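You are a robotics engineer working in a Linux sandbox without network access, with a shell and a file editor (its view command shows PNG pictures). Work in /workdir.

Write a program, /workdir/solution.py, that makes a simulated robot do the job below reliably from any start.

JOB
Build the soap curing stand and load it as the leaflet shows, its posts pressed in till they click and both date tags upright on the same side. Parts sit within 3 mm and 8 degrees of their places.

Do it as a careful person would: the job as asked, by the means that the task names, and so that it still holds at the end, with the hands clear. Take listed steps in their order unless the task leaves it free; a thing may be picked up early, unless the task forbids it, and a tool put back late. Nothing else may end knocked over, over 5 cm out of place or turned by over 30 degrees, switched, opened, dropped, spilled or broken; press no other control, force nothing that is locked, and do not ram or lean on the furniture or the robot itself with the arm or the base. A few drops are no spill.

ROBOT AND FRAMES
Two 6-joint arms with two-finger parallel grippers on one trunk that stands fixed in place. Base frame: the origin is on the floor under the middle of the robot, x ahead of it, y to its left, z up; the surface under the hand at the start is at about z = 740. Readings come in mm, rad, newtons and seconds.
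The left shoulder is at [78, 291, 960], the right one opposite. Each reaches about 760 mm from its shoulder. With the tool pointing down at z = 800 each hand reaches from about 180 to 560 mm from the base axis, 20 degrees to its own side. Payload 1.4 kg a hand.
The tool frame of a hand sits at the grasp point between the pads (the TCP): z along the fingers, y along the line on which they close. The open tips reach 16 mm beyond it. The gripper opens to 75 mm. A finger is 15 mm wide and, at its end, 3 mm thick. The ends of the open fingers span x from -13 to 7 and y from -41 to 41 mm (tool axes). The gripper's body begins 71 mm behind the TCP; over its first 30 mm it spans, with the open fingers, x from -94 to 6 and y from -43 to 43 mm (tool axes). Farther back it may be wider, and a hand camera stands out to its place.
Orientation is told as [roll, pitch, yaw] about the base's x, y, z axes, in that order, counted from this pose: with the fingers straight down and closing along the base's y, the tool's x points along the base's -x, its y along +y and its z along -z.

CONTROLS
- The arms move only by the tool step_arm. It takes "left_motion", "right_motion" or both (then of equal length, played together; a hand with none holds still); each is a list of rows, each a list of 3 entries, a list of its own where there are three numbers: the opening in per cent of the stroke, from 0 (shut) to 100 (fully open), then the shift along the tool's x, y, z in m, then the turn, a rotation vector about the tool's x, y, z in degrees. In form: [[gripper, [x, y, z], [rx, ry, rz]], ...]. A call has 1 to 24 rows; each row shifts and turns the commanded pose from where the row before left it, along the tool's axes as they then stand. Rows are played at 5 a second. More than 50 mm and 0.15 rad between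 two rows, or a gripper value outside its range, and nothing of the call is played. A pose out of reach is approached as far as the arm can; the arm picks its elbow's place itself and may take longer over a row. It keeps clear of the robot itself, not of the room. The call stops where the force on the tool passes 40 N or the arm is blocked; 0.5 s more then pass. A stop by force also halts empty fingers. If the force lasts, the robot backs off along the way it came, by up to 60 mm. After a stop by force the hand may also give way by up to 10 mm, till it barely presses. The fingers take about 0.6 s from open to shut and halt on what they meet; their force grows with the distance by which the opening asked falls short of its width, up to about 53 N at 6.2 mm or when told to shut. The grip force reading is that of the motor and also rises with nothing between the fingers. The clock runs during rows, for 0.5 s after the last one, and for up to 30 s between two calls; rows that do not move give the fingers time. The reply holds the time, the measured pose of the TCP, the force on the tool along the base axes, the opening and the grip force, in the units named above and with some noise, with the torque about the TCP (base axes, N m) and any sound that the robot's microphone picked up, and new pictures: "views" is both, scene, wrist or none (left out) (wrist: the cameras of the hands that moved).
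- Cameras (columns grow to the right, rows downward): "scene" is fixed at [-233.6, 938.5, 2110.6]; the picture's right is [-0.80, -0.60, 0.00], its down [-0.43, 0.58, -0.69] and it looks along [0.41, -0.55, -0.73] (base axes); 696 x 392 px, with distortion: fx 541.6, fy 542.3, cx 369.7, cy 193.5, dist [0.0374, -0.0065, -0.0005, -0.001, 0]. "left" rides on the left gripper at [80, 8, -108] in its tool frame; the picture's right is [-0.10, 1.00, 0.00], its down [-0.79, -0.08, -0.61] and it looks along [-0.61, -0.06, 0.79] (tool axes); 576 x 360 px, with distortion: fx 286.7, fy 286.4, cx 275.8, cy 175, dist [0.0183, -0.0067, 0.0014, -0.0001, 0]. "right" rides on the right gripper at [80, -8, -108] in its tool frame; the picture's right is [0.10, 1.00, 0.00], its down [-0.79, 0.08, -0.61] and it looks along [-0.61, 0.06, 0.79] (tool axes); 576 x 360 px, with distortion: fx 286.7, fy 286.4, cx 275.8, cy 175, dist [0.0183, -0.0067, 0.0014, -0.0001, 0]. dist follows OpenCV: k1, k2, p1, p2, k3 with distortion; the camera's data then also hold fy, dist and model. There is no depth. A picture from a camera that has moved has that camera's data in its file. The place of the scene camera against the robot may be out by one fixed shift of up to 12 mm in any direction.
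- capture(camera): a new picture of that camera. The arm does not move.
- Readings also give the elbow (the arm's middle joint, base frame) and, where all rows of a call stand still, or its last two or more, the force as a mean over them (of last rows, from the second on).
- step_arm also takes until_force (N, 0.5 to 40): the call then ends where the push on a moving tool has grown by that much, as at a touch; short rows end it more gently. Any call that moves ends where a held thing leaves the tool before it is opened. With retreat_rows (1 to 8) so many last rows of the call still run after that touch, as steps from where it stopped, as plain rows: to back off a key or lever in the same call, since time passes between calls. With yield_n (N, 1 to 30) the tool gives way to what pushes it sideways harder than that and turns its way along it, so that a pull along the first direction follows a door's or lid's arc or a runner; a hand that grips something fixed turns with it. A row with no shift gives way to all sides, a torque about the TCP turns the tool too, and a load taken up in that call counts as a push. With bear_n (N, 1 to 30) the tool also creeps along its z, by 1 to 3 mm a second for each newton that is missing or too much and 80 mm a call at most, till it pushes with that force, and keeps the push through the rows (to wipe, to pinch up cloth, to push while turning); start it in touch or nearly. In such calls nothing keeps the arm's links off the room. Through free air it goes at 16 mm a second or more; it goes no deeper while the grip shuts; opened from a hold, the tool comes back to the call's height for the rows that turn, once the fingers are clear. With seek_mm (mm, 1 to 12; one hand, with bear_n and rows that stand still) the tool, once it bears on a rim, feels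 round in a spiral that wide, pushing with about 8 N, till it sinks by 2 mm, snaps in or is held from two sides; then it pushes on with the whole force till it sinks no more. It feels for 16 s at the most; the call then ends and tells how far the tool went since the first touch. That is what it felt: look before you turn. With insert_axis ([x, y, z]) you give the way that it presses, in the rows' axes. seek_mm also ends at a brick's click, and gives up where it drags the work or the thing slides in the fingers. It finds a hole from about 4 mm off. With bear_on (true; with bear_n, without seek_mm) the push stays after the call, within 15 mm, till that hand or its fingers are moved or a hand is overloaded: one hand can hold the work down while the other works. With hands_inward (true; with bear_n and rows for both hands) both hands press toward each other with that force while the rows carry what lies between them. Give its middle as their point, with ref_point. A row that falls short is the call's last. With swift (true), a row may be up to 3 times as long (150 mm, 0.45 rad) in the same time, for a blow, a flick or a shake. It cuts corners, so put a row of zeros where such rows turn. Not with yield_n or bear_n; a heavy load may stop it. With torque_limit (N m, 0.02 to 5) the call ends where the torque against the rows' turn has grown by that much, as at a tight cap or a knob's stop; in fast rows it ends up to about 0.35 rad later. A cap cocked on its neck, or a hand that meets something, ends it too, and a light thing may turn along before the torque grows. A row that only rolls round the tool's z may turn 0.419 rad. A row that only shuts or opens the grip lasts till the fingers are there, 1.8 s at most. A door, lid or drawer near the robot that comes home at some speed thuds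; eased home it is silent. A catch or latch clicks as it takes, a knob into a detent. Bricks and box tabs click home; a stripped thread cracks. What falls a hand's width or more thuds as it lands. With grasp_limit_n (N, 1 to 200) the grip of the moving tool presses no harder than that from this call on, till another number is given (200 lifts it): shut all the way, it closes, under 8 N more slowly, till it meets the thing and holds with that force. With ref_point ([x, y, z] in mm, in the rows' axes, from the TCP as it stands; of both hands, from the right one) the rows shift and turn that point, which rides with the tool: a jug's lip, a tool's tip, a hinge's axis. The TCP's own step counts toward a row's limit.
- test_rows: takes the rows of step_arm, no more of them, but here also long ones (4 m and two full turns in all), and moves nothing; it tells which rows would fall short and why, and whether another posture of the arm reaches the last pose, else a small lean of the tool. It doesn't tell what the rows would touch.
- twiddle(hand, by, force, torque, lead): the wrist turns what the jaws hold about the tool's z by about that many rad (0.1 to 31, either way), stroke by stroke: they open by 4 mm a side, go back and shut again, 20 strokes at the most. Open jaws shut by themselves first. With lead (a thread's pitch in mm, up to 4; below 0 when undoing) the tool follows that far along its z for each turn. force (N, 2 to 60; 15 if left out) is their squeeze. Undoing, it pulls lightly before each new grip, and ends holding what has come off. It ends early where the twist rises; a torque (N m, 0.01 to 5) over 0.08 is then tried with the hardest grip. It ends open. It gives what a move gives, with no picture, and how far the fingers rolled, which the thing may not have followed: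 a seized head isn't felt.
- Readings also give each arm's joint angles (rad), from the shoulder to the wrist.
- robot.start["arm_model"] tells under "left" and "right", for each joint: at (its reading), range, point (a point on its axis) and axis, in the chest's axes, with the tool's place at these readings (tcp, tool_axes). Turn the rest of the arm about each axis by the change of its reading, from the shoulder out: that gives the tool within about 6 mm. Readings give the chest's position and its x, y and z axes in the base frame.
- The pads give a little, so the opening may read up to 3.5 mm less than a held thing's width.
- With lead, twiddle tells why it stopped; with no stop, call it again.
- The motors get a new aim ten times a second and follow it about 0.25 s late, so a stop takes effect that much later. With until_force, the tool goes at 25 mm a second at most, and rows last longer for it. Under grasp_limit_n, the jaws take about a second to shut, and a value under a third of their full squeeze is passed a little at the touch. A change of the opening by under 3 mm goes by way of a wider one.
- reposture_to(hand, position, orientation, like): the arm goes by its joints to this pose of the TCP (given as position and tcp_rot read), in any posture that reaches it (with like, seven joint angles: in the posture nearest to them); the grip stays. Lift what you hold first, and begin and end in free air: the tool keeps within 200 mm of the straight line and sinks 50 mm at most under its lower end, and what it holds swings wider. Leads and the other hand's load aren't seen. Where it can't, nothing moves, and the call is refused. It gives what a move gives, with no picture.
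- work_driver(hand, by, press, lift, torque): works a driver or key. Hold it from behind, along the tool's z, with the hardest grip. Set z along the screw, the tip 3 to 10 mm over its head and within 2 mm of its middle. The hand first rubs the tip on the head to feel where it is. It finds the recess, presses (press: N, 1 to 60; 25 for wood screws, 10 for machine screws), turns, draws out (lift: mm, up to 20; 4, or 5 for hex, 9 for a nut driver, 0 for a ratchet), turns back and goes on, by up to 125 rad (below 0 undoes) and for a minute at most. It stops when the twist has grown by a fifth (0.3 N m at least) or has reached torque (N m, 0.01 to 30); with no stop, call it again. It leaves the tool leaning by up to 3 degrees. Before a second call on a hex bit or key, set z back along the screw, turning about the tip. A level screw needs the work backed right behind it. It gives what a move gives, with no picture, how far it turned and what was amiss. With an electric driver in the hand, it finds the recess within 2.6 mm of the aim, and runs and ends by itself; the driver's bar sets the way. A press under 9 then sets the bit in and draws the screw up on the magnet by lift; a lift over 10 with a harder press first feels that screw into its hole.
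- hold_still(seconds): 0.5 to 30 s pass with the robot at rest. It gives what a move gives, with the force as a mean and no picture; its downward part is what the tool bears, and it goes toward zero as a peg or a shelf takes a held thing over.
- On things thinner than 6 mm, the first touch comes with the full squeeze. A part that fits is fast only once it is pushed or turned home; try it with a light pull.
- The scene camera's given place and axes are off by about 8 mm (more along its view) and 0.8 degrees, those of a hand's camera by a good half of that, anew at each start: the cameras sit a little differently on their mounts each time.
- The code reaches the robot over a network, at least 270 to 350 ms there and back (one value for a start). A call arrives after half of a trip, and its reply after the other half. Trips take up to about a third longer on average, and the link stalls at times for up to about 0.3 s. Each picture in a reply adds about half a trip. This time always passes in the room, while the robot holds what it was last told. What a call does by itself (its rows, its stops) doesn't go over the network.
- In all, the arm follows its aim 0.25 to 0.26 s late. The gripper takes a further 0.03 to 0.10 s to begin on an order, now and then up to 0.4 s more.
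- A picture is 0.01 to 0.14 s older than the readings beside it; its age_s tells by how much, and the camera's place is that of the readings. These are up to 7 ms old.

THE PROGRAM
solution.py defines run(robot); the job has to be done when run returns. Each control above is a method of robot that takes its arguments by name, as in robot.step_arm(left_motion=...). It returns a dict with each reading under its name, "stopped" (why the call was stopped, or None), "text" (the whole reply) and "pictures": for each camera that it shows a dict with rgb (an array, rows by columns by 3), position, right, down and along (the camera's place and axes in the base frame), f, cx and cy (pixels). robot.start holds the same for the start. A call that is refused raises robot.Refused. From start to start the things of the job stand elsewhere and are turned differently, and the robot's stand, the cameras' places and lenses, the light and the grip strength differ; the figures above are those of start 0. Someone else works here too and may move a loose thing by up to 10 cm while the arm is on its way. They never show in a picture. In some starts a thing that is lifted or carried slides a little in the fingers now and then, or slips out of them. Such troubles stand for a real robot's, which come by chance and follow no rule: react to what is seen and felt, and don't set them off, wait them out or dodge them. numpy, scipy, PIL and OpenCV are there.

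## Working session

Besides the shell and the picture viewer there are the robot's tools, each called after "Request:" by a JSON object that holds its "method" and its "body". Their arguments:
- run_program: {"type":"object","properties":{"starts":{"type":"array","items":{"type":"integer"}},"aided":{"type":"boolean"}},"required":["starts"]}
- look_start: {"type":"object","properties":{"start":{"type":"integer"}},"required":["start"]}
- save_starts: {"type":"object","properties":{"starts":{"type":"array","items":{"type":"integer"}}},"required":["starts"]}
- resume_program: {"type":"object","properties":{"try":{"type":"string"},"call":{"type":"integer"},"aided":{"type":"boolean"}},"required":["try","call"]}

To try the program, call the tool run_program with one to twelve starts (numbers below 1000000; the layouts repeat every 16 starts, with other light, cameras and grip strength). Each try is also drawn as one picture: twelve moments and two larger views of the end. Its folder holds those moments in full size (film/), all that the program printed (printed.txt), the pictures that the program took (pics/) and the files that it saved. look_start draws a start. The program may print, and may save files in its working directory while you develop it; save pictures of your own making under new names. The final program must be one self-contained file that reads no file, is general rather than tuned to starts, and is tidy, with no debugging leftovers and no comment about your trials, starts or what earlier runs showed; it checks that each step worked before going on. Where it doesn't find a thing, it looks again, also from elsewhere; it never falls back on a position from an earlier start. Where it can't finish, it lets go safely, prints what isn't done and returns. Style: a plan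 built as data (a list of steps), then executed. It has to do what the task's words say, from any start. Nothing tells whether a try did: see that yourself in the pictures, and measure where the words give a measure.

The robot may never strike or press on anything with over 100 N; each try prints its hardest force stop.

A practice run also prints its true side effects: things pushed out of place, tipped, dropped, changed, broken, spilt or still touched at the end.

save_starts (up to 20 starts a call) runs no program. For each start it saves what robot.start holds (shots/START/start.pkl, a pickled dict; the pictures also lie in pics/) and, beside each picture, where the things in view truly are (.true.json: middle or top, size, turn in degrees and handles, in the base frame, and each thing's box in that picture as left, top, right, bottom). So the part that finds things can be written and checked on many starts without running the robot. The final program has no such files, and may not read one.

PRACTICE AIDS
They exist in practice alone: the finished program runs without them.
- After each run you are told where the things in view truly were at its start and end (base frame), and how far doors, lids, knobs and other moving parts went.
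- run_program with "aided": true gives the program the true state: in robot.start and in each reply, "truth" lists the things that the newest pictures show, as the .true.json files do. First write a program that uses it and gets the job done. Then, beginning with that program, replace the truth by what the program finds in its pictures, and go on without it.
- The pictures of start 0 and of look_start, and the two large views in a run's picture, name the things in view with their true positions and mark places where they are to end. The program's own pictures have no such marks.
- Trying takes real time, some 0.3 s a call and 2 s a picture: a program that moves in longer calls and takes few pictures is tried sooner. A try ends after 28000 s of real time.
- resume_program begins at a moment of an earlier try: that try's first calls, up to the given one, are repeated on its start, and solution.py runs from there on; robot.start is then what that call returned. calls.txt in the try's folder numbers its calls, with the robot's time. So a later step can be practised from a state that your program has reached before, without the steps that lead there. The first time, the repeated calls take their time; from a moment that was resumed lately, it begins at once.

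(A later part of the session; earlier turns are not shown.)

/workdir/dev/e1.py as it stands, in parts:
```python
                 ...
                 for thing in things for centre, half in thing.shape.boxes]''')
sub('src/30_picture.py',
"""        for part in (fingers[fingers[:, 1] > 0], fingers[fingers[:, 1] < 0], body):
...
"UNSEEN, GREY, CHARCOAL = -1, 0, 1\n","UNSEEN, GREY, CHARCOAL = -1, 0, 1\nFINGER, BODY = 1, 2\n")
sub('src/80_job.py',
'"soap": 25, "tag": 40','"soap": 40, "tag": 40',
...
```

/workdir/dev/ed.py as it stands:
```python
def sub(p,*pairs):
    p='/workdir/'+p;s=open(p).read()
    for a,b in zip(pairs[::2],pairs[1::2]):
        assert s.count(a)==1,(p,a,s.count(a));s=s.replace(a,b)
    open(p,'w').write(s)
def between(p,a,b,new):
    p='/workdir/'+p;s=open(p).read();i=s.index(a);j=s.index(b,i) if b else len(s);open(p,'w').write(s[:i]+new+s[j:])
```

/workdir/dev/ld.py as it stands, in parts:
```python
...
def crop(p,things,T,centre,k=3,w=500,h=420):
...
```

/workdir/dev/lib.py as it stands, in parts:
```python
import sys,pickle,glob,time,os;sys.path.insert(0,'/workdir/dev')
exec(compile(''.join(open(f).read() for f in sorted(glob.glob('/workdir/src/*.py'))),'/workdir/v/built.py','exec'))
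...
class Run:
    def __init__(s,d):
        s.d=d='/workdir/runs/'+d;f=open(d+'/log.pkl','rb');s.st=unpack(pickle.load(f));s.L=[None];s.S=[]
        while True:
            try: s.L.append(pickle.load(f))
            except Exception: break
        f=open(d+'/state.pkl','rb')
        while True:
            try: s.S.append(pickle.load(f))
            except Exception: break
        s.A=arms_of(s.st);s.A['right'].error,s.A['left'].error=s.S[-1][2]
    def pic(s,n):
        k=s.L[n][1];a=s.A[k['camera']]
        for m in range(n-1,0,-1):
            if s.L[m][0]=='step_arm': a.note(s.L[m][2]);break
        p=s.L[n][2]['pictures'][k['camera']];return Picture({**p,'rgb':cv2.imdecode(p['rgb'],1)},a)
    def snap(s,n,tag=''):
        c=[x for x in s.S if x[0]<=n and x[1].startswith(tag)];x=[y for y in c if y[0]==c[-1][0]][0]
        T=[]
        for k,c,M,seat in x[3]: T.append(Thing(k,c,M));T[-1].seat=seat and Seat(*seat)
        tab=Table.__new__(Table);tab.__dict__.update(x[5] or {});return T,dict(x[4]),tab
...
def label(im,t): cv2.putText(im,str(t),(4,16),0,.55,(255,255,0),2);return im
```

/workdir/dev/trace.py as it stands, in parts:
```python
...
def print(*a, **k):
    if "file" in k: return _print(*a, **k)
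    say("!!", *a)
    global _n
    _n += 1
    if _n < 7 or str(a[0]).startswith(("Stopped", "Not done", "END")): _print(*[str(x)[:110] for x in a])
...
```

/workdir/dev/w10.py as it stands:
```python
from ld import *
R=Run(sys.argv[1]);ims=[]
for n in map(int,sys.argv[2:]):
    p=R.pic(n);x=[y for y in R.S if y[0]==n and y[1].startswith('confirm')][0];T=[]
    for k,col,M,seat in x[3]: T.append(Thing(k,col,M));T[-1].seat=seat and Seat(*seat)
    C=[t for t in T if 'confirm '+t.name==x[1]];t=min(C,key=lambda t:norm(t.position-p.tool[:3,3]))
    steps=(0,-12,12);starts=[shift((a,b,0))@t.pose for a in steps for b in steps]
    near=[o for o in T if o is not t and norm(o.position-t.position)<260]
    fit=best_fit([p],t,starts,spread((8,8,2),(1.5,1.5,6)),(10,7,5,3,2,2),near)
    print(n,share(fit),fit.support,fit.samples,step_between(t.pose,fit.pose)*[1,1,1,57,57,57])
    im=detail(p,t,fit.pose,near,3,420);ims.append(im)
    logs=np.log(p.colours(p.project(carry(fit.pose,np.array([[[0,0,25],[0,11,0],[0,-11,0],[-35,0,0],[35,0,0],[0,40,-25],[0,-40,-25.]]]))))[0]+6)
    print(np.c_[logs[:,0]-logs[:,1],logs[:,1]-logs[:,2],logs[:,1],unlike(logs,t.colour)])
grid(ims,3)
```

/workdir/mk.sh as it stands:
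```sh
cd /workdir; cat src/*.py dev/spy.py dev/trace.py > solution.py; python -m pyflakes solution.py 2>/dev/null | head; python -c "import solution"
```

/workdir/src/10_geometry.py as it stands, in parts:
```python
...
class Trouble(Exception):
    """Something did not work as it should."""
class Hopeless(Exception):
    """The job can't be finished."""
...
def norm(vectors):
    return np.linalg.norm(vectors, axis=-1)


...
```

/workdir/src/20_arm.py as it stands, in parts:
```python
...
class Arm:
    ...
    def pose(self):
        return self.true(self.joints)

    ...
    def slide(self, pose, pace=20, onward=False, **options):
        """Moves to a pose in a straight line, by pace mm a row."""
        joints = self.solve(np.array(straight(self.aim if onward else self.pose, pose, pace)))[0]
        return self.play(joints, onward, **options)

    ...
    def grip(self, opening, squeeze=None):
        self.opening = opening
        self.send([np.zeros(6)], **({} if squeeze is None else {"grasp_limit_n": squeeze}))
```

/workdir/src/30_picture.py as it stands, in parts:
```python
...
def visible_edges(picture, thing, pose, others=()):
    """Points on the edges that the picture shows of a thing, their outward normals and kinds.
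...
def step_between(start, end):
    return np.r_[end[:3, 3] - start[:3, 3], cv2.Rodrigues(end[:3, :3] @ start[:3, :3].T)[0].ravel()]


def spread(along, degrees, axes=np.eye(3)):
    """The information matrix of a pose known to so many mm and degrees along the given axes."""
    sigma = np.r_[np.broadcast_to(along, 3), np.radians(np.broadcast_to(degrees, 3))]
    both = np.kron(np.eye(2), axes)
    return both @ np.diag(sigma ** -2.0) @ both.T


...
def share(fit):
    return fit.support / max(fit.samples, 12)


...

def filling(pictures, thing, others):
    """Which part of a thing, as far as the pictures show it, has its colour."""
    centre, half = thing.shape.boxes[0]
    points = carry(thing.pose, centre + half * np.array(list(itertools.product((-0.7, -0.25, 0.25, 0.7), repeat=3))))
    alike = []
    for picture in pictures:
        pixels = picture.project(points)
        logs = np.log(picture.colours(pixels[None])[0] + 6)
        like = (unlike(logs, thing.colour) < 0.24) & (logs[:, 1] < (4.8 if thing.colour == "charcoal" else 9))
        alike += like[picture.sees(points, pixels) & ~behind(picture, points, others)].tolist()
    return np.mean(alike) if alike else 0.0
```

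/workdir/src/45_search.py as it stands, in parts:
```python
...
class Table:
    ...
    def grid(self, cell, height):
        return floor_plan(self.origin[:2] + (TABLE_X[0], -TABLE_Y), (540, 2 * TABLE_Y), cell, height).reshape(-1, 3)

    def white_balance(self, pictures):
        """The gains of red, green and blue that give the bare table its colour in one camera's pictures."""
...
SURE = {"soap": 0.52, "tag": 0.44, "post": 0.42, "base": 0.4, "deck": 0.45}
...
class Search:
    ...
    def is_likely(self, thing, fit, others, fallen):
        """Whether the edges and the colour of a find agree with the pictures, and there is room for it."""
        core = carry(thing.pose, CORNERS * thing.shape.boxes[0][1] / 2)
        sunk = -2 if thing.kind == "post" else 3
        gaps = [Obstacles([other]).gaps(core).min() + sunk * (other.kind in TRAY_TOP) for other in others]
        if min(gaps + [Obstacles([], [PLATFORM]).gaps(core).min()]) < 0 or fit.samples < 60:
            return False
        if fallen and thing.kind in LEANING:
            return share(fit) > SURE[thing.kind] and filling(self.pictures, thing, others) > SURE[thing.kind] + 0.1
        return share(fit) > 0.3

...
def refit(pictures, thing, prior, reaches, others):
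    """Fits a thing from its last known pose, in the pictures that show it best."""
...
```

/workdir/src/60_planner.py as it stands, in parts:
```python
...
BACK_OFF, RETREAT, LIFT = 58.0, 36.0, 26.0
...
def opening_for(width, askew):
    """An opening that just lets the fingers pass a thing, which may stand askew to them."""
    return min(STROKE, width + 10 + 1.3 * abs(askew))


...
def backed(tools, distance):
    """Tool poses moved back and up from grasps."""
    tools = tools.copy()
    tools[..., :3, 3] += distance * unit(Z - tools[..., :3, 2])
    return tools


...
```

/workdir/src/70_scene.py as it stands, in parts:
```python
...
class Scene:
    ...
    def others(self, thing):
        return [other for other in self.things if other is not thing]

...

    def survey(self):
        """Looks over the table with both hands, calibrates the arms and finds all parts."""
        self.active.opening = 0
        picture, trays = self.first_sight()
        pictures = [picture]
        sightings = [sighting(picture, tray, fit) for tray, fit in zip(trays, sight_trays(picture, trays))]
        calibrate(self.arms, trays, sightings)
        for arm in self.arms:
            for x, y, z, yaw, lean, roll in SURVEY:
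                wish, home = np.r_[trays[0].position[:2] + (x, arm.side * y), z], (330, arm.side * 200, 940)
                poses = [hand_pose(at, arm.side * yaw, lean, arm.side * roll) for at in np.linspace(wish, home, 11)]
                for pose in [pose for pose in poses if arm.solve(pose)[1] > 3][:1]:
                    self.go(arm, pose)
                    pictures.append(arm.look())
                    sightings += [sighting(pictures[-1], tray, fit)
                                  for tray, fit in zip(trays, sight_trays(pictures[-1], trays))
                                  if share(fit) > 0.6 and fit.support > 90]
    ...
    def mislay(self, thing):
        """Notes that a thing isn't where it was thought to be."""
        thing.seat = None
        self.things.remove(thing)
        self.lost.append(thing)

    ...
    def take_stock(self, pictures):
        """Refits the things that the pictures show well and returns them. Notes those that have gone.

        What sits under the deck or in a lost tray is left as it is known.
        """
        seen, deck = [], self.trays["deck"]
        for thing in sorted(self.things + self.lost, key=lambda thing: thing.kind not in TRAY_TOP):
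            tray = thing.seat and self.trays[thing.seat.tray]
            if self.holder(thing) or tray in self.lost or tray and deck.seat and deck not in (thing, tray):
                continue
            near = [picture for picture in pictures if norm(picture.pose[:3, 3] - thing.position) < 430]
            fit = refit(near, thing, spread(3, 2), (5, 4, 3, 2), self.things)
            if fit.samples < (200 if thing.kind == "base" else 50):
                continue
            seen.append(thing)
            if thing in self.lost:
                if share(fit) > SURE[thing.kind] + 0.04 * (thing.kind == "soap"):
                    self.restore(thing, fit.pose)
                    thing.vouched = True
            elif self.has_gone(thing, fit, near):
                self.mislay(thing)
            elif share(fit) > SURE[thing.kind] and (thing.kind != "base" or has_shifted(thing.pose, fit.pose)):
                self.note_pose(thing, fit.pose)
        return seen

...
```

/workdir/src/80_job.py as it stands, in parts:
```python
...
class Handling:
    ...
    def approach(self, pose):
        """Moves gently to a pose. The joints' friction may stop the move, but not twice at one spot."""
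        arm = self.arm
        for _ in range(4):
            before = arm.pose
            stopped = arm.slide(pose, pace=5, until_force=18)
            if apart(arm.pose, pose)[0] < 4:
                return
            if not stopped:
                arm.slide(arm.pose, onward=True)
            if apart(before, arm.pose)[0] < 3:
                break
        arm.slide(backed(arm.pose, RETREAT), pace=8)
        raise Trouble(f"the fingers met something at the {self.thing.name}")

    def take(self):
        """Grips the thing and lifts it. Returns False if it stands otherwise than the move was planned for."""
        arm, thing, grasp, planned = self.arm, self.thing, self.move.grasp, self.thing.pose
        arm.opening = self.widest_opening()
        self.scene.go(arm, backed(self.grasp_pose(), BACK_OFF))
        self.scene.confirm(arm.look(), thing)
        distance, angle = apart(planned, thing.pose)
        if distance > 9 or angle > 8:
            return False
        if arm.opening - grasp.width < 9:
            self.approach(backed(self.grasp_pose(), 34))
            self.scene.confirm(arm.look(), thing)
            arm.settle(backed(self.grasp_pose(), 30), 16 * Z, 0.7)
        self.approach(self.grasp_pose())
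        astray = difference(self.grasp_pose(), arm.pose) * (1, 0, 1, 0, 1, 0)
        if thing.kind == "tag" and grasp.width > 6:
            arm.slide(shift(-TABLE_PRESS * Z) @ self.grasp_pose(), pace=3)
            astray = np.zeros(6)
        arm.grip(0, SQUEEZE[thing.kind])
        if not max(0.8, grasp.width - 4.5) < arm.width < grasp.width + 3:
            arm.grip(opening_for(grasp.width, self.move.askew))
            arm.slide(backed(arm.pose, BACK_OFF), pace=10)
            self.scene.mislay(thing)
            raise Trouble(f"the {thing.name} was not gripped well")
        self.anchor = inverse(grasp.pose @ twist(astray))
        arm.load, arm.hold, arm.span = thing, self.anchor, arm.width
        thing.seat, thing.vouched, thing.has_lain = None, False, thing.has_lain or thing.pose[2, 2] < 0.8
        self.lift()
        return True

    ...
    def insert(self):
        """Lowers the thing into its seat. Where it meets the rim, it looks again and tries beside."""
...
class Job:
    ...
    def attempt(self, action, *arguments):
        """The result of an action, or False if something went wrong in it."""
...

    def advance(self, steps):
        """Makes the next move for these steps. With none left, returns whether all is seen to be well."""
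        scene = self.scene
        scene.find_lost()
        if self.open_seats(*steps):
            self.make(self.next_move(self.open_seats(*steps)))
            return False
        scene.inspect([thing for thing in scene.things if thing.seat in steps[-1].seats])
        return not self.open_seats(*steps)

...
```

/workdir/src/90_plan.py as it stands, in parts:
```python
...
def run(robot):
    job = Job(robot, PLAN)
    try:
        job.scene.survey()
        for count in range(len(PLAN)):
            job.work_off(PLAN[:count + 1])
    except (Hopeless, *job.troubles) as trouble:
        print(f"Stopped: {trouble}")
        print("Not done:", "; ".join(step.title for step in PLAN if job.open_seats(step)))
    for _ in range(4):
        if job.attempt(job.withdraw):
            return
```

```bash
cd /workdir; cat > /tmp/e2.py <<'E'
import sys;sys.path.insert(0,'/workdir/dev')
from ed import *
sub('src/80_job.py','''            arm.slide(arm.pose, onward=True)
            arm.grip(opening_for(self.move.grasp.width, self.move.askew))
            arm.slide(backed(arm.pose, BACK_OFF), pace=10)
            self.scene.mislay(thing)
            raise Trouble(f"the {thing.name} is jammed")
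''','''            arm.slide(rest, pace=4, onward=True)
            self.give_up_grip("is jammed")

    def give_up_grip(self, reason):
        self.arm.grip(opening_for(self.move.grasp.width, self.move.askew))
        self.arm.slide(backed(self.arm.pose, BACK_OFF), pace=10)
        self.scene.mislay(self.thing)
        raise Trouble(f"the {self.thing.name} {reason}")
''','''            arm.grip(opening_for(grasp.width, self.move.askew))
            arm.slide(backed(arm.pose, BACK_OFF), pace=10)
            self.scene.mislay(thing)
            raise Trouble(f"the {thing.name} was not gripped well")
''','''            self.give_up_grip("was not gripped well")
''','''    def advance(self, steps):''','''    def survey(self):
        self.scene.survey()
        return True

    def insist(self, action):
        """Tries an action a few times. Returns whether it has worked."""
        return any(self.attempt(action) for _ in range(4))

    def advance(self, steps):''')
sub('src/90_plan.py','''        job.scene.survey()
''','''        if not job.insist(job.survey):
            raise Hopeless("the table could not be surveyed")
''','''    except (Hopeless, *job.troubles) as trouble:
        print(f"Stopped: {trouble}")''','''    except Hopeless as reason:
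        print(f"Stopped: {reason}")''','''    for _ in range(4):
        if job.attempt(job.withdraw):
            return
''','''    job.insist(job.withdraw)
''')
sub('dev/lib.py','''s.A['left'].error=s.S[-1][2]
''','''s.A['left'].error=s.S[-1][2]
        if not os.environ.get('NOWB'):
            x=[y for y in s.S if y[1]=='survey'][0];tab=s.snap(x[0],'survey')[2];P=[s.pic(n) for n in range(1,x[0]+1) if s.L[n][0]=='capture']
            for a in s.A.values(): a.white_balance=tab.white_balance([p for p in P if p.arm is a])
''')
E
python /tmp/e2.py; sh mk.sh; cd dev; timeout 100 python w10.py 021_start47 462 479 545; awk '/#544 /,/#583 /' ../runs/021_start47/log.txt | grep -v " n[0-9]* " | cut -c1-230
```

```text
462 0.7016386125747156 42.79995536705765 61 [ 0.6   0.89  1.38 -1.08 -0.44 -0.2 ]
[[ 0.37  0.01  4.93  0.02]
 [ 0.37  0.03  4.93  0.01]
 [ 0.33 -0.07  5.    0.07]
 [ 0.36  0.04  4.97  0.01]
 [ 0.33 -0.06  4.96  0.07]
 [ 0.12  0.11  5.12  0.21]
 [ 0.14  0.09  4.8   0.23]]
479 0.5222418013726262 37.60140969882909 72 [ 5.18  0.32  2.56 -0.63 -0.21 -0.85]
[[ 0.37  0.01  4.94  0.02]
 [ 0.37  0.03  4.93  0.01]
 [ 0.32 -0.06  5.    0.07]
 [ 0.36  0.04  4.97  0.01]
 [ 0.34 -0.06  4.96  0.07]
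 [ 0.13  0.11  5.11  0.2 ]
 [ 0.14  0.09  4.8   0.22]]
545 0.6338122070687677 40.563981252401135 64 [ 3.89 -0.74  4.99 -0.39 -0.74 -0.98]
[[ 0.38  0.02  4.87  0.02]
 [ 0.33 -0.05  4.97  0.06]
 [ 0.37  0.04  4.82  0.01]
 [ 0.35 -0.04  4.89  0.05]
 [ 0.37  0.04  4.91  0.01]
 [ 0.14  0.08  4.72  0.22]
 [ 0.12  0.12  5.02  0.23]]
   #545 picture right
  MISLAY rose soap [664.4  56.5 759.6]
!! Trying again: the rose soap is not seen in its place
   #547 picture right
   #550 picture left
   #552 picture left
  MISLAY honey soap [ 534.9 -144.1  879. ]
  STOCK [('deck', 'S'), ('honey ', 'L'), ('rose s', 3), ('rose s', 'L')]
  FOUND [('rose soap', [663.0, 57.0, 759.0], [0.01, 0.02, 1.0], False), ('honey soap', [532.0, -155.0, 879.0], [-0.01, 0.99, 0.13], False)] lost []
MOVE rose soap [662.9  57.3 759.4] left w22 lean 53>52 askew 0 cost 2.0 SEAT [ 535.1 -101.6  879. ]
   #554 picture left
  confirm rose soap [-4.6  4.  -2.  -0.1  0.7 -0.2] share 0.72 n55
   #559 picture left
  tray [ 1.2  3.5 -4.7  0.3 -0.1  0.8]
  sunk to 7 [0.4 1.  7.9 0.3 0.1 0.1]
  sunk to 2 [ 0.4  0.4  3.1  0.  -0.1  0.2]
  sunk to -3 [ 1.4  0.1  0.3 -0.1 -0.5  0.3]
   #567 picture left
  tray [ 1.   3.  -5.4  0.5  0.3  0.7]
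  HOME rose soap 1.0 
   #570 picture left
  tray [-0.1  1.3 -4.4  0.5  0.3  0.7]
MOVE honey soap [ 532.2 -154.7  878.6] right w70 lean 37>-45 askew 0 cost 7.7 STAGE [ 472.7 -612.7  771. ]
   #573 picture right
  confirm honey soap [ 4.  22.5 -0.2  0.1 -0.3 -2.8] share 0.36 n61
MOVE honey soap [ 536.2 -132.2  878.5] right w70 lean 37>-45 askew 0 cost 7.0 STAGE [ 472.7 -612.7  771. ]
   #575 picture right
  confirm honey soap [ 0.7  2.9  0.9 -0.1  0.  -8.6] share 0.48 n60
MOVE honey soap [ 536.9 -129.3  879.3] right w70 lean 37>-45 askew 0 cost 9.3 STAGE [ 472.7 -612.7  771. ]
   #577 picture right
  confirm honey soap [ 2.8 -2.5  0.1  0.  -0.  -9.5] share 0.45 n63
MOVE honey soap [ 539.8 -131.8  879.5] right w70 lean 52>-29 askew 0 cost 6.3 SEAT [ 534.9 -144.1  879. ]
   #579 picture right
  confirm honey soap [ 0.7  1.   0.1 -0.  -0.  -6.7] share 0.48 n54
   #581 picture right
  MISLAY honey soap [ 540.5 -130.8  879.6]
!! Trying again: the honey soap is not seen in its place
   #583 picture right
```

```bash
cd /workdir/dev; cat > w13.py <<'E'
from ld import *
R=Run(sys.argv[1]);name=sys.argv[2];ns=list(map(int,sys.argv[3:]));P=[R.pic(n) for n in ns];c=np.array(eval(os.environ['AT']))
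T,H,tab=R.snap(ns[-1],'stock');t=min([t for t in T if name in t.name],key=lambda t:norm(t.position-c))
near=[p for p in P if norm(p.pose[:3,3]-t.position)<430]
fit=refit(near,t,spread(3,2),(5,4,3,2),T);print(len(near),share(fit),fit.samples,step_between(t.pose,fit.pose)*[1,1,1,57,57,57],filling(near,t,[u for u in T if u is not t]))
for p in near:
    f=refit([p],t,spread(3,2),(5,4,3,2),T);print(p.arm.name,share(f),f.samples,step_between(t.pose,f.pose)*[1,1,1,57,57,57])
grid([label(crop(p,[t],T,t.position,float(os.environ.get('K',2.5))),n) for p,n in zip(P,ns)],3)
E
AT="(535,-144,879)" timeout 100 python w13.py 021_start47 honey 547 550 552
```

```text
3 0.27092988089813136 59 [-1.79  0.63  0.    0.03  0.1   0.26] 0.9166666666666666
right 0.0 0 [0. 0. 0. 0. 0. 0.]
left 0.2641093651246786 58 [-2.36  0.06  0.01 -0.01  0.16  0.16]
left 0.07996563208122746 1 [-0.62 -0.41  0.   -0.03  0.05 -0.06]
```

View /workdir/v/a.png

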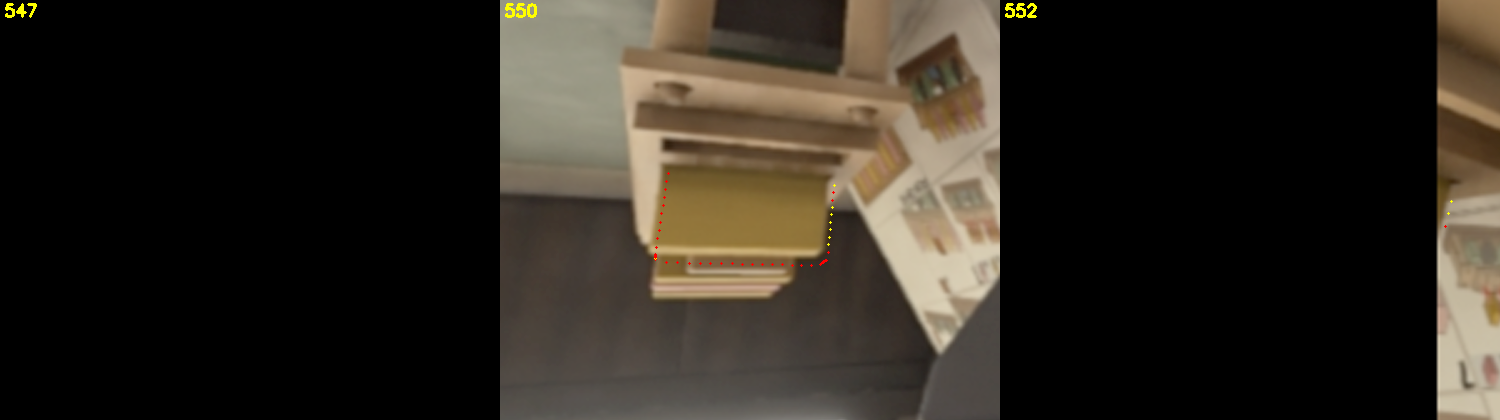

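```bash
cd /workdir; cat > /tmp/e3.py <<'E'
import sys;sys.path.insert(0,'/workdir/dev')
from ed import *
sub('src/30_picture.py','''def filling(pictures, thing, others):''','''def seen_twice(pictures, thing, others):
    """Whether two pictures or more show a good part of a thing's outline."""
    return sum(len(visible_edges(picture, thing, thing.pose, others)[0]) > 20 for picture in pictures) > 1


def filling(pictures, thing, others):''')
sub('src/45_search.py','''            return share(fit) > SURE[thing.kind] and filling(self.pictures, thing, others) > SURE[thing.kind] + 0.1
''','''            return (share(fit) > SURE[thing.kind] and seen_twice(self.pictures, thing, others)
                    and filling(self.pictures, thing, others) > SURE[thing.kind] + 0.1)
''')
sub('src/70_scene.py','''            if fit.samples < (200 if thing.kind == "base" else 50):
                continue
''','''            if fit.samples < (200 if thing.kind == "base" else 50):
                continue
            if share(fit) < SURE[thing.kind] and not seen_twice(near, thing, self.others(thing)):
                continue
''')
E
python /tmp/e3.py; sh mk.sh
```

```text
(no output)
```

Request:
{"method": "run_program", "body": {"starts": [16,18,21,22], "aided": true}}

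```text
start 16: the program ran to its end; ended at 976 s after 485 calls; force stops 0; side effects: none; picture: runs/022_start16/film.png
truly, at the start (base frame, mm): curing stand base middle [536.0, -72.0, 761.0], turned -90.0 degrees; upper deck middle [396.0, -72.0, 775.0], turned -90.0 degrees; fresh charcoal soap middle [398.0, -339.0, 771.0], turned 89.0 degrees; fresh clay soap middle [553.0, 154.0, 771.0], turned 106.0 degrees; fresh charcoal soap middle [725.0, -335.0, 765.0], turned 139.0 degrees; fresh clay soap middle [368.0, 386.0, 768.0], turned -18.0 degrees; fresh charcoal soap middle [692.0, 231.0, 765.0], turned 63.0 degrees; fresh clay soap middle [387.0, -520.0, 765.0], turned -85.0 degrees; fresh rose soap middle [430.0, 229.0, 771.0], turned 135.0 degrees; fresh honey soap middle [517.0, -306.0, 771.0], turned 156.0 degrees; fresh rose soap middle [544.0, 402.0, 765.0], turned 72.0 degrees; fresh honey soap middle [521.0, -475.0, 771.0], turned 178.0 degrees; fresh rose soap middle [504.0, 246.0, 771.0], turned 168.0 degrees; fresh honey soap middle [418.0, -279.0, 771.0], turned -98.0 degrees; blue date tag middle [348.0, -422.0, 766.0], turned -90.0 degrees; orange date tag middle [348.0, -332.0, 766.0], turned -90.0 degrees
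truly, at the end (base frame, mm): curing stand base middle [536.0, -72.0, 761.0], turned -90.0 degrees; upper deck middle [536.0, -71.0, 875.0], turned -90.0 degrees; fresh charcoal soap middle [535.0, -152.0, 789.0], turned 90.0 degrees; fresh clay soap middle [537.0, -107.0, 789.0], turned 90.0 degrees; fresh charcoal soap middle [537.0, -36.0, 789.0], turned 91.0 degrees; fresh clay soap middle [535.0, 6.0, 789.0], turned -90.0 degrees; fresh charcoal soap middle [537.0, 48.0, 789.0], turned 90.0 degrees; fresh clay soap middle [535.0, -193.0, 789.0], turned -90.0 degrees; fresh rose soap middle [536.0, -149.0, 879.0], turned 90.0 degrees; fresh honey soap middle [537.0, 7.0, 879.0], turned 90.0 degrees; fresh rose soap middle [537.0, -35.0, 879.0], turned 90.0 degrees; fresh honey soap middle [535.0, -192.0, 879.0], turned -90.0 degrees; fresh rose soap middle [536.0, 50.0, 879.0], turned -90.0 degrees; fresh honey soap middle [537.0, -106.0, 879.0], turned -90.0 degrees; blue date tag middle [500.0, -72.0, 784.0], turned 90.0 degrees; orange date tag middle [498.0, -71.0, 874.0], turned -90.0 degrees
Trying again: the charcoal soap slipped out of the fingers
END calls 485 cpu 77 troubles 1 seated 19

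start 18: the program ran to its end; ended at 1262 s after 696 calls; force stops 0; side effects: none; picture: runs/022_start18/film.png
truly, at the start (base frame, mm): curing stand base middle [536.0, -222.0, 761.0], turned -90.0 degrees; upper deck middle [396.0, -222.0, 775.0], turned -90.0 degrees; fresh charcoal soap middle [481.0, -523.0, 771.0], turned 3.0 degrees; fresh clay soap middle [641.0, 50.0, 751.0], turned 160.0 degrees; fresh charcoal soap middle [683.0, -514.0, 765.0], turned -9.0 degrees; fresh clay soap middle [320.0, -74.0, 771.0], turned -176.0 degrees; fresh charcoal soap middle [497.0, 140.0, 771.0], turned -147.0 degrees; fresh clay soap middle [628.0, -638.0, 751.0], turned -116.0 degrees; fresh rose soap middle [623.0, 177.0, 751.0], turned -70.0 degrees; fresh honey soap middle [324.0, -671.0, 769.0], turned 16.0 degrees; fresh rose soap middle [435.0, 14.0, 771.0], turned 149.0 degrees; fresh honey soap middle [477.0, -691.0, 765.0], turned -67.0 degrees; fresh rose soap middle [556.0, 278.0, 765.0], turned 120.0 degrees; fresh honey soap middle [483.0, -449.0, 771.0], turned 61.0 degrees; blue date tag middle [348.0, -572.0, 766.0], turned -90.0 degrees; orange date tag middle [348.0, -482.0, 766.0], turned -90.0 degrees
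truly, at the end (base frame, mm): curing stand base middle [534.0, -221.0, 761.0], turned -89.0 degrees; upper deck middle [533.0, -222.0, 875.0], turned -89.0 degrees; fresh charcoal soap middle [533.0, -185.0, 789.0], turned 90.0 degrees; fresh clay soap middle [533.0, -142.0, 789.0], turned -89.0 degrees; fresh charcoal soap middle [534.0, -300.0, 789.0], turned 90.0 degrees; fresh clay soap middle [535.0, -343.0, 789.0], turned 91.0 degrees; fresh charcoal soap middle [533.0, -100.0, 789.0], turned -89.0 degrees; fresh clay soap middle [534.0, -257.0, 789.0], turned 91.0 degrees; fresh rose soap middle [532.0, -187.0, 879.0], turned 90.0 degrees; fresh honey soap middle [535.0, -342.0, 879.0], turned 91.0 degrees; fresh rose soap middle [535.0, -301.0, 879.0], turned 90.0 degrees; fresh honey soap middle [535.0, -259.0, 879.0], turned 90.0 degrees; fresh rose soap middle [533.0, -101.0, 879.0], turned 90.0 degrees; fresh honey soap middle [534.0, -144.0, 879.0], turned 91.0 degrees; blue date tag middle [498.0, -222.0, 784.0], turned -89.0 degrees; orange date tag middle [496.0, -223.0, 874.0], turned 91.0 degrees
Trying again: the clay soap does not go into its place
Trying again: the fingers met something at the post
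END calls 696 cpu 87 troubles 2 seated 19

start 21: the program ran to its end; ended at 926 s after 464 calls; force stops 0; side effects: none; picture: runs/022_start21/film.png
truly, at the start (base frame, mm): curing stand base middle [536.0, -122.0, 761.0], turned -90.0 degrees; upper deck middle [396.0, -122.0, 775.0], turned -90.0 degrees; fresh charcoal soap middle [418.0, -448.0, 771.0], turned 70.0 degrees; fresh clay soap middle [535.0, 167.0, 771.0], turned 97.0 degrees; fresh charcoal soap middle [436.0, -357.0, 771.0], turned -90.0 degrees; fresh clay soap middle [474.0, 300.0, 771.0], turned 85.0 degrees; fresh charcoal soap middle [415.0, 174.0, 771.0], turned -73.0 degrees; fresh clay soap middle [463.0, -532.0, 771.0], turned -64.0 degrees; fresh rose soap middle [493.0, 233.0, 771.0], turned 72.0 degrees; fresh honey soap middle [300.0, -526.0, 765.0], turned 174.0 degrees; fresh rose soap middle [434.0, 394.0, 765.0], turned 86.0 degrees; fresh honey soap middle [563.0, -441.0, 771.0], turned 97.0 degrees; fresh rose soap middle [630.0, 329.0, 751.0], turned 5.0 degrees; fresh honey soap middle [553.0, -524.0, 771.0], turned 62.0 degrees; blue date tag middle [348.0, -472.0, 766.0], turned -90.0 degrees; orange date tag middle [348.0, -382.0, 766.0], turned -90.0 degrees
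truly, at the end (base frame, mm): curing stand base middle [536.0, -122.0, 761.0], turned -90.0 degrees; upper deck middle [537.0, -122.0, 875.0], turned -90.0 degrees; fresh charcoal soap middle [537.0, -85.0, 789.0], turned 90.0 degrees; fresh clay soap middle [536.0, -158.0, 789.0], turned -90.0 degrees; fresh charcoal soap middle [535.0, -201.0, 789.0], turned -90.0 degrees; fresh clay soap middle [537.0, -44.0, 789.0], turned 90.0 degrees; fresh charcoal soap middle [535.0, -2.0, 789.0], turned -90.0 degrees; fresh clay soap middle [537.0, -243.0, 789.0], turned -90.0 degrees; fresh rose soap middle [538.0, -86.0, 879.0], turned 91.0 degrees; fresh honey soap middle [537.0, -244.0, 879.0], turned -90.0 degrees; fresh rose soap middle [538.0, -2.0, 879.0], turned 90.0 degrees; fresh honey soap middle [538.0, -158.0, 879.0], turned 90.0 degrees; fresh rose soap middle [536.0, -201.0, 879.0], turned 90.0 degrees; fresh honey soap middle [537.0, -44.0, 879.0], turned 90.0 degrees; blue date tag middle [500.0, -121.0, 784.0], turned 90.0 degrees; orange date tag middle [499.0, -122.0, 874.0], turned 90.0 degrees
END calls 464 cpu 62 troubles 0 seated 19

start 22: the program ran to its end; ended at 978 s after 496 calls; force stops 0; side effects: none; picture: runs/022_start22/film.png
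truly, at the start (base frame, mm): curing stand base middle [486.0, -172.0, 761.0], turned -90.0 degrees; upper deck middle [346.0, -172.0, 775.0], turned -90.0 degrees; fresh charcoal soap middle [594.0, -469.0, 765.0], turned 80.0 degrees; fresh clay soap middle [445.0, 171.0, 771.0], turned 121.0 degrees; fresh charcoal soap middle [332.0, -446.0, 771.0], turned 175.0 degrees; fresh clay soap middle [247.0, 66.0, 765.0], turned 180.0 degrees; fresh charcoal soap middle [420.0, 245.0, 771.0], turned -76.0 degrees; fresh clay soap middle [378.0, -379.0, 771.0], turned -80.0 degrees; fresh rose soap middle [585.0, 99.0, 751.0], turned 107.0 degrees; fresh honey soap middle [566.0, -546.0, 769.0], turned 127.0 degrees; fresh rose soap middle [641.0, 149.0, 765.0], turned 165.0 degrees; fresh honey soap middle [500.0, -628.0, 769.0], turned -148.0 degrees; fresh rose soap middle [358.0, 52.0, 771.0], turned 81.0 degrees; fresh honey soap middle [403.0, -457.0, 771.0], turned -97.0 degrees; blue date tag middle [298.0, -522.0, 766.0], turned -90.0 degrees; orange date tag middle [298.0, -432.0, 766.0], turned -90.0 degrees
truly, at the end (base frame, mm): curing stand base middle [486.0, -172.0, 761.0], turned -90.0 degrees; upper deck middle [487.0, -173.0, 875.0], turned -90.0 degrees; fresh charcoal soap middle [486.0, -251.0, 789.0], turned 90.0 degrees; fresh clay soap middle [487.0, -208.0, 789.0], turned 90.0 degrees; fresh charcoal soap middle [486.0, -136.0, 789.0], turned -90.0 degrees; fresh clay soap middle [486.0, -94.0, 789.0], turned 90.0 degrees; fresh charcoal soap middle [485.0, -51.0, 789.0], turned -90.0 degrees; fresh clay soap middle [486.0, -293.0, 789.0], turned -90.0 degrees; fresh rose soap middle [487.0, -136.0, 879.0], turned 90.0 degrees;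 fresh honey soap middle [487.0, -209.0, 879.0], turned -90.0 degrees; fresh rose soap middle [487.0, -53.0, 879.0], turned 90.0 degrees; fresh honey soap middle [487.0, -294.0, 879.0], turned -90.0 degrees; fresh rose soap middle [486.0, -250.0, 879.0], turned 90.0 degrees; fresh honey soap middle [487.0, -95.0, 879.0], turned -90.0 degrees; blue date tag middle [450.0, -172.0, 784.0], turned 90.0 degrees; orange date tag middle [449.0, -172.0, 874.0], turned 90.0 degrees
END calls 496 cpu 85 troubles 0 seated 19
```

```bash
cd /workdir; ls runs | tail -5; for s in 16 18 21 22; do echo "$s snaps $(grep -c 'HOME post.*snap' runs/022_start$s/log.txt) pecks $(grep -c PECK runs/022_start$s/log.txt) moves $(grep -c MOVE runs/022_start$s/log.txt)"; done; grep -n "MOVE\|!!\|PECK\|HOME\|MISLAY\|FOUND" runs/022_start18/log.txt | cut -c1-170
```

```text
021_start47
022_start16
022_start18
022_start21
022_start22
16 snaps 4 pecks 5 moves 21
18 snaps 4 pecks 26 moves 24
21 snaps 4 pecks 3 moves 22
22 snaps 4 pecks 7 moves 20
46:  FOUND [('honey soap', [481.0, -450.0, 771.0], [-0.0, -0.0, 1.0], False), ('honey soap', [321.0, -676.0, 769.0], [0.11, -0.03, 0.99], False), ('honey soap', [476.0, -
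48:MOVE clay soap [319.2 -73.9 772.6] right w22 lean 15>15 askew 0 cost 0.6 SEAT [ 535.  -343.8  789. ]
69:  PECK clay soap 9.6 
85:  HOME clay soap 0.1 
90:MOVE charcoal soap [ 479.9 -524.6  771.2] right w22 lean 15>15 askew 0 cost 0.2 SEAT [ 535.5 -186.6  789. ]
111:  HOME charcoal soap 0.9 
116:MOVE charcoal soap [497.  141.  770.9] left w22 lean 44>45 askew 0 cost 1.6 SEAT [ 535.8 -101.6  789. ]
142:  HOME charcoal soap -0.4 
147:MOVE charcoal soap [ 684.4 -516.3  761.7] right w70 lean 45>45 askew 0 cost 3.1 SEAT [ 535.1 -301.3  789. ]
177:  HOME charcoal soap 0.9 
184:MOVE clay soap [ 626.1 -641.2  751.1] right w70 lean 44>-45 askew 0 cost 5.9 SEAT [ 535.2 -258.7  789. ]
216:  PECK clay soap 9.7 
225:  PECK clay soap 10.6 
238:  PECK clay soap 9.5 
247:  PECK clay soap 11.2 
264:  PECK clay soap 9.2 
278:  PECK clay soap 8.8 
288:  PECK clay soap 10.5 
302:  PECK clay soap 9.4 
319:  PECK clay soap 12.0 
328:  PECK clay soap 9.8 
341:  PECK clay soap 9.4 
346:!! Trying again: the clay soap does not go into its place
347:MOVE clay soap [ 535.9 -256.1  811.1] right w69 lean -45>-44 askew 0 cost 1.4 STAGE [ 550.4 -522.7  771. ]
359:MOVE clay soap [ 549.6 -523.1  772.1] right w22 lean 22>22 askew 0 cost 0.6 SEAT [ 535.2 -258.7  789. ]
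381:  HOME clay soap -0.2 
386:MOVE clay soap [639.5  48.8 751.7] left w70 lean 44>-45 askew 0 cost 7.4 STAGE [520.4  17.3 771. ]
413:MOVE clay soap [524.5  18.4 770.9] right w22 lean 30>30 askew 0 cost 1.2 SEAT [ 535.6 -144.1  789. ]
435:  PECK clay soap 13.2 
449:  HOME clay soap -0.7 
459:MOVE blue tag [ 345.9 -574.5  766.2] right w3 lean 9>10 askew 0 cost 0.9 SEAT [ 499.3 -222.6  784. ]
483:  PECK blue tag 8.7 
491:  PECK blue tag 9.0 
499:  PECK blue tag 10.3 
511:  PECK blue tag 8.9 
532:  PECK blue tag 8.4 
541:  PECK blue tag 9.4 
549:  PECK blue tag 10.8 
560:  PECK blue tag 9.0 
580:  PECK blue tag 8.6 
593:  HOME blue tag -2.6 
605:MOVE post [347.6   6.9 802.6] right w18 lean 15>14 askew 0 cost 0.1 SEAT [ 568.8 -384.9  805. ]
627:  HOME post -1.7 snap
632:MOVE post [347.7 163.7 802.5] right w18 lean 22>22 askew 0 cost 0.2 SEAT [569.9 -60.7 805. ]
647:!! Trying again: the fingers met something at the post
648:MOVE post [350.7 169.6 804.8] right w18 lean 22>22 askew 0 cost 0.3 SEAT [569.9 -60.7 805. ]
675:  HOME post -0.3 snap
680:MOVE post [347.6  59.1 802. ] right w18 lean 15>14 askew 0 cost 0.1 SEAT [501.9 -60.5 805. ]
706:  PECK post 15.1 
718:  PECK post 15.1 
730:  PECK post 15.0 
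749:  HOME post 3.2 snap
756:MOVE post [348.  112.1 801.7] right w18 lean 15>14 askew 0 cost 0.1 SEAT [ 500.8 -384.7  805. ]
784:  PECK post 11.9 
801:  HOME post 0.9 snap
811:MOVE deck [ 395.7 -222.7  747.6] right w10 lean 15>14 askew 0 cost 0.1 SEAT [ 535.4 -222.7  846. ]
836:  HOME deck -0.2 
845:MOVE rose soap [435.   13.6 770.8] right w22 lean 14>15 askew 0 cost 0.2 SEAT [ 535.1 -301.3  879. ]
867:  HOME rose soap 0.0 
872:MOVE honey soap [ 321.5 -675.5  768.6] right w22 lean 23>30 askew 0 cost 0.7 SEAT [ 535.  -343.8  879. ]
894:  HOME honey soap -0.5 
899:MOVE honey soap [ 481.5 -450.1  771.2] right w22 lean 37>37 askew 0 cost 1.1 SEAT [ 535.6 -144.1  879. ]
920:  HOME honey soap 0.2 
925:MOVE rose soap [556.6 280.1 765.6] left w22 lean 52>52 askew 0 cost 1.9 SEAT [ 535.8 -101.6  879. ]
953:  HOME rose soap 0.9 
958:MOVE honey soap [ 475.6 -696.   764.4] right w70 lean 30>29 askew 0 cost 2.5 SEAT [ 535.2 -258.7  879. ]
990:  HOME honey soap 0.9 
995:MOVE rose soap [624.8 177.7 750.2] left w70 lean 41>-44 askew 0 cost 7.0 STAGE [ 385.4 -132.7  771. ]
1028:MOVE rose soap [ 388.9 -132.5  773.9] right w22 lean 15>15 askew 0 cost 1.0 SEAT [ 535.5 -186.6  879. ]
1052:  HOME rose soap -0.2 
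1062:MOVE orange tag [ 346.4 -483.7  766.2] right w3 lean 16>15 askew 0 cost 1.3 SEAT [ 498.5 -222.6  874. ]
1090:  HOME orange tag -0.4 
1101:!! END calls 696 cpu 87 troubles 2 seated 19
```

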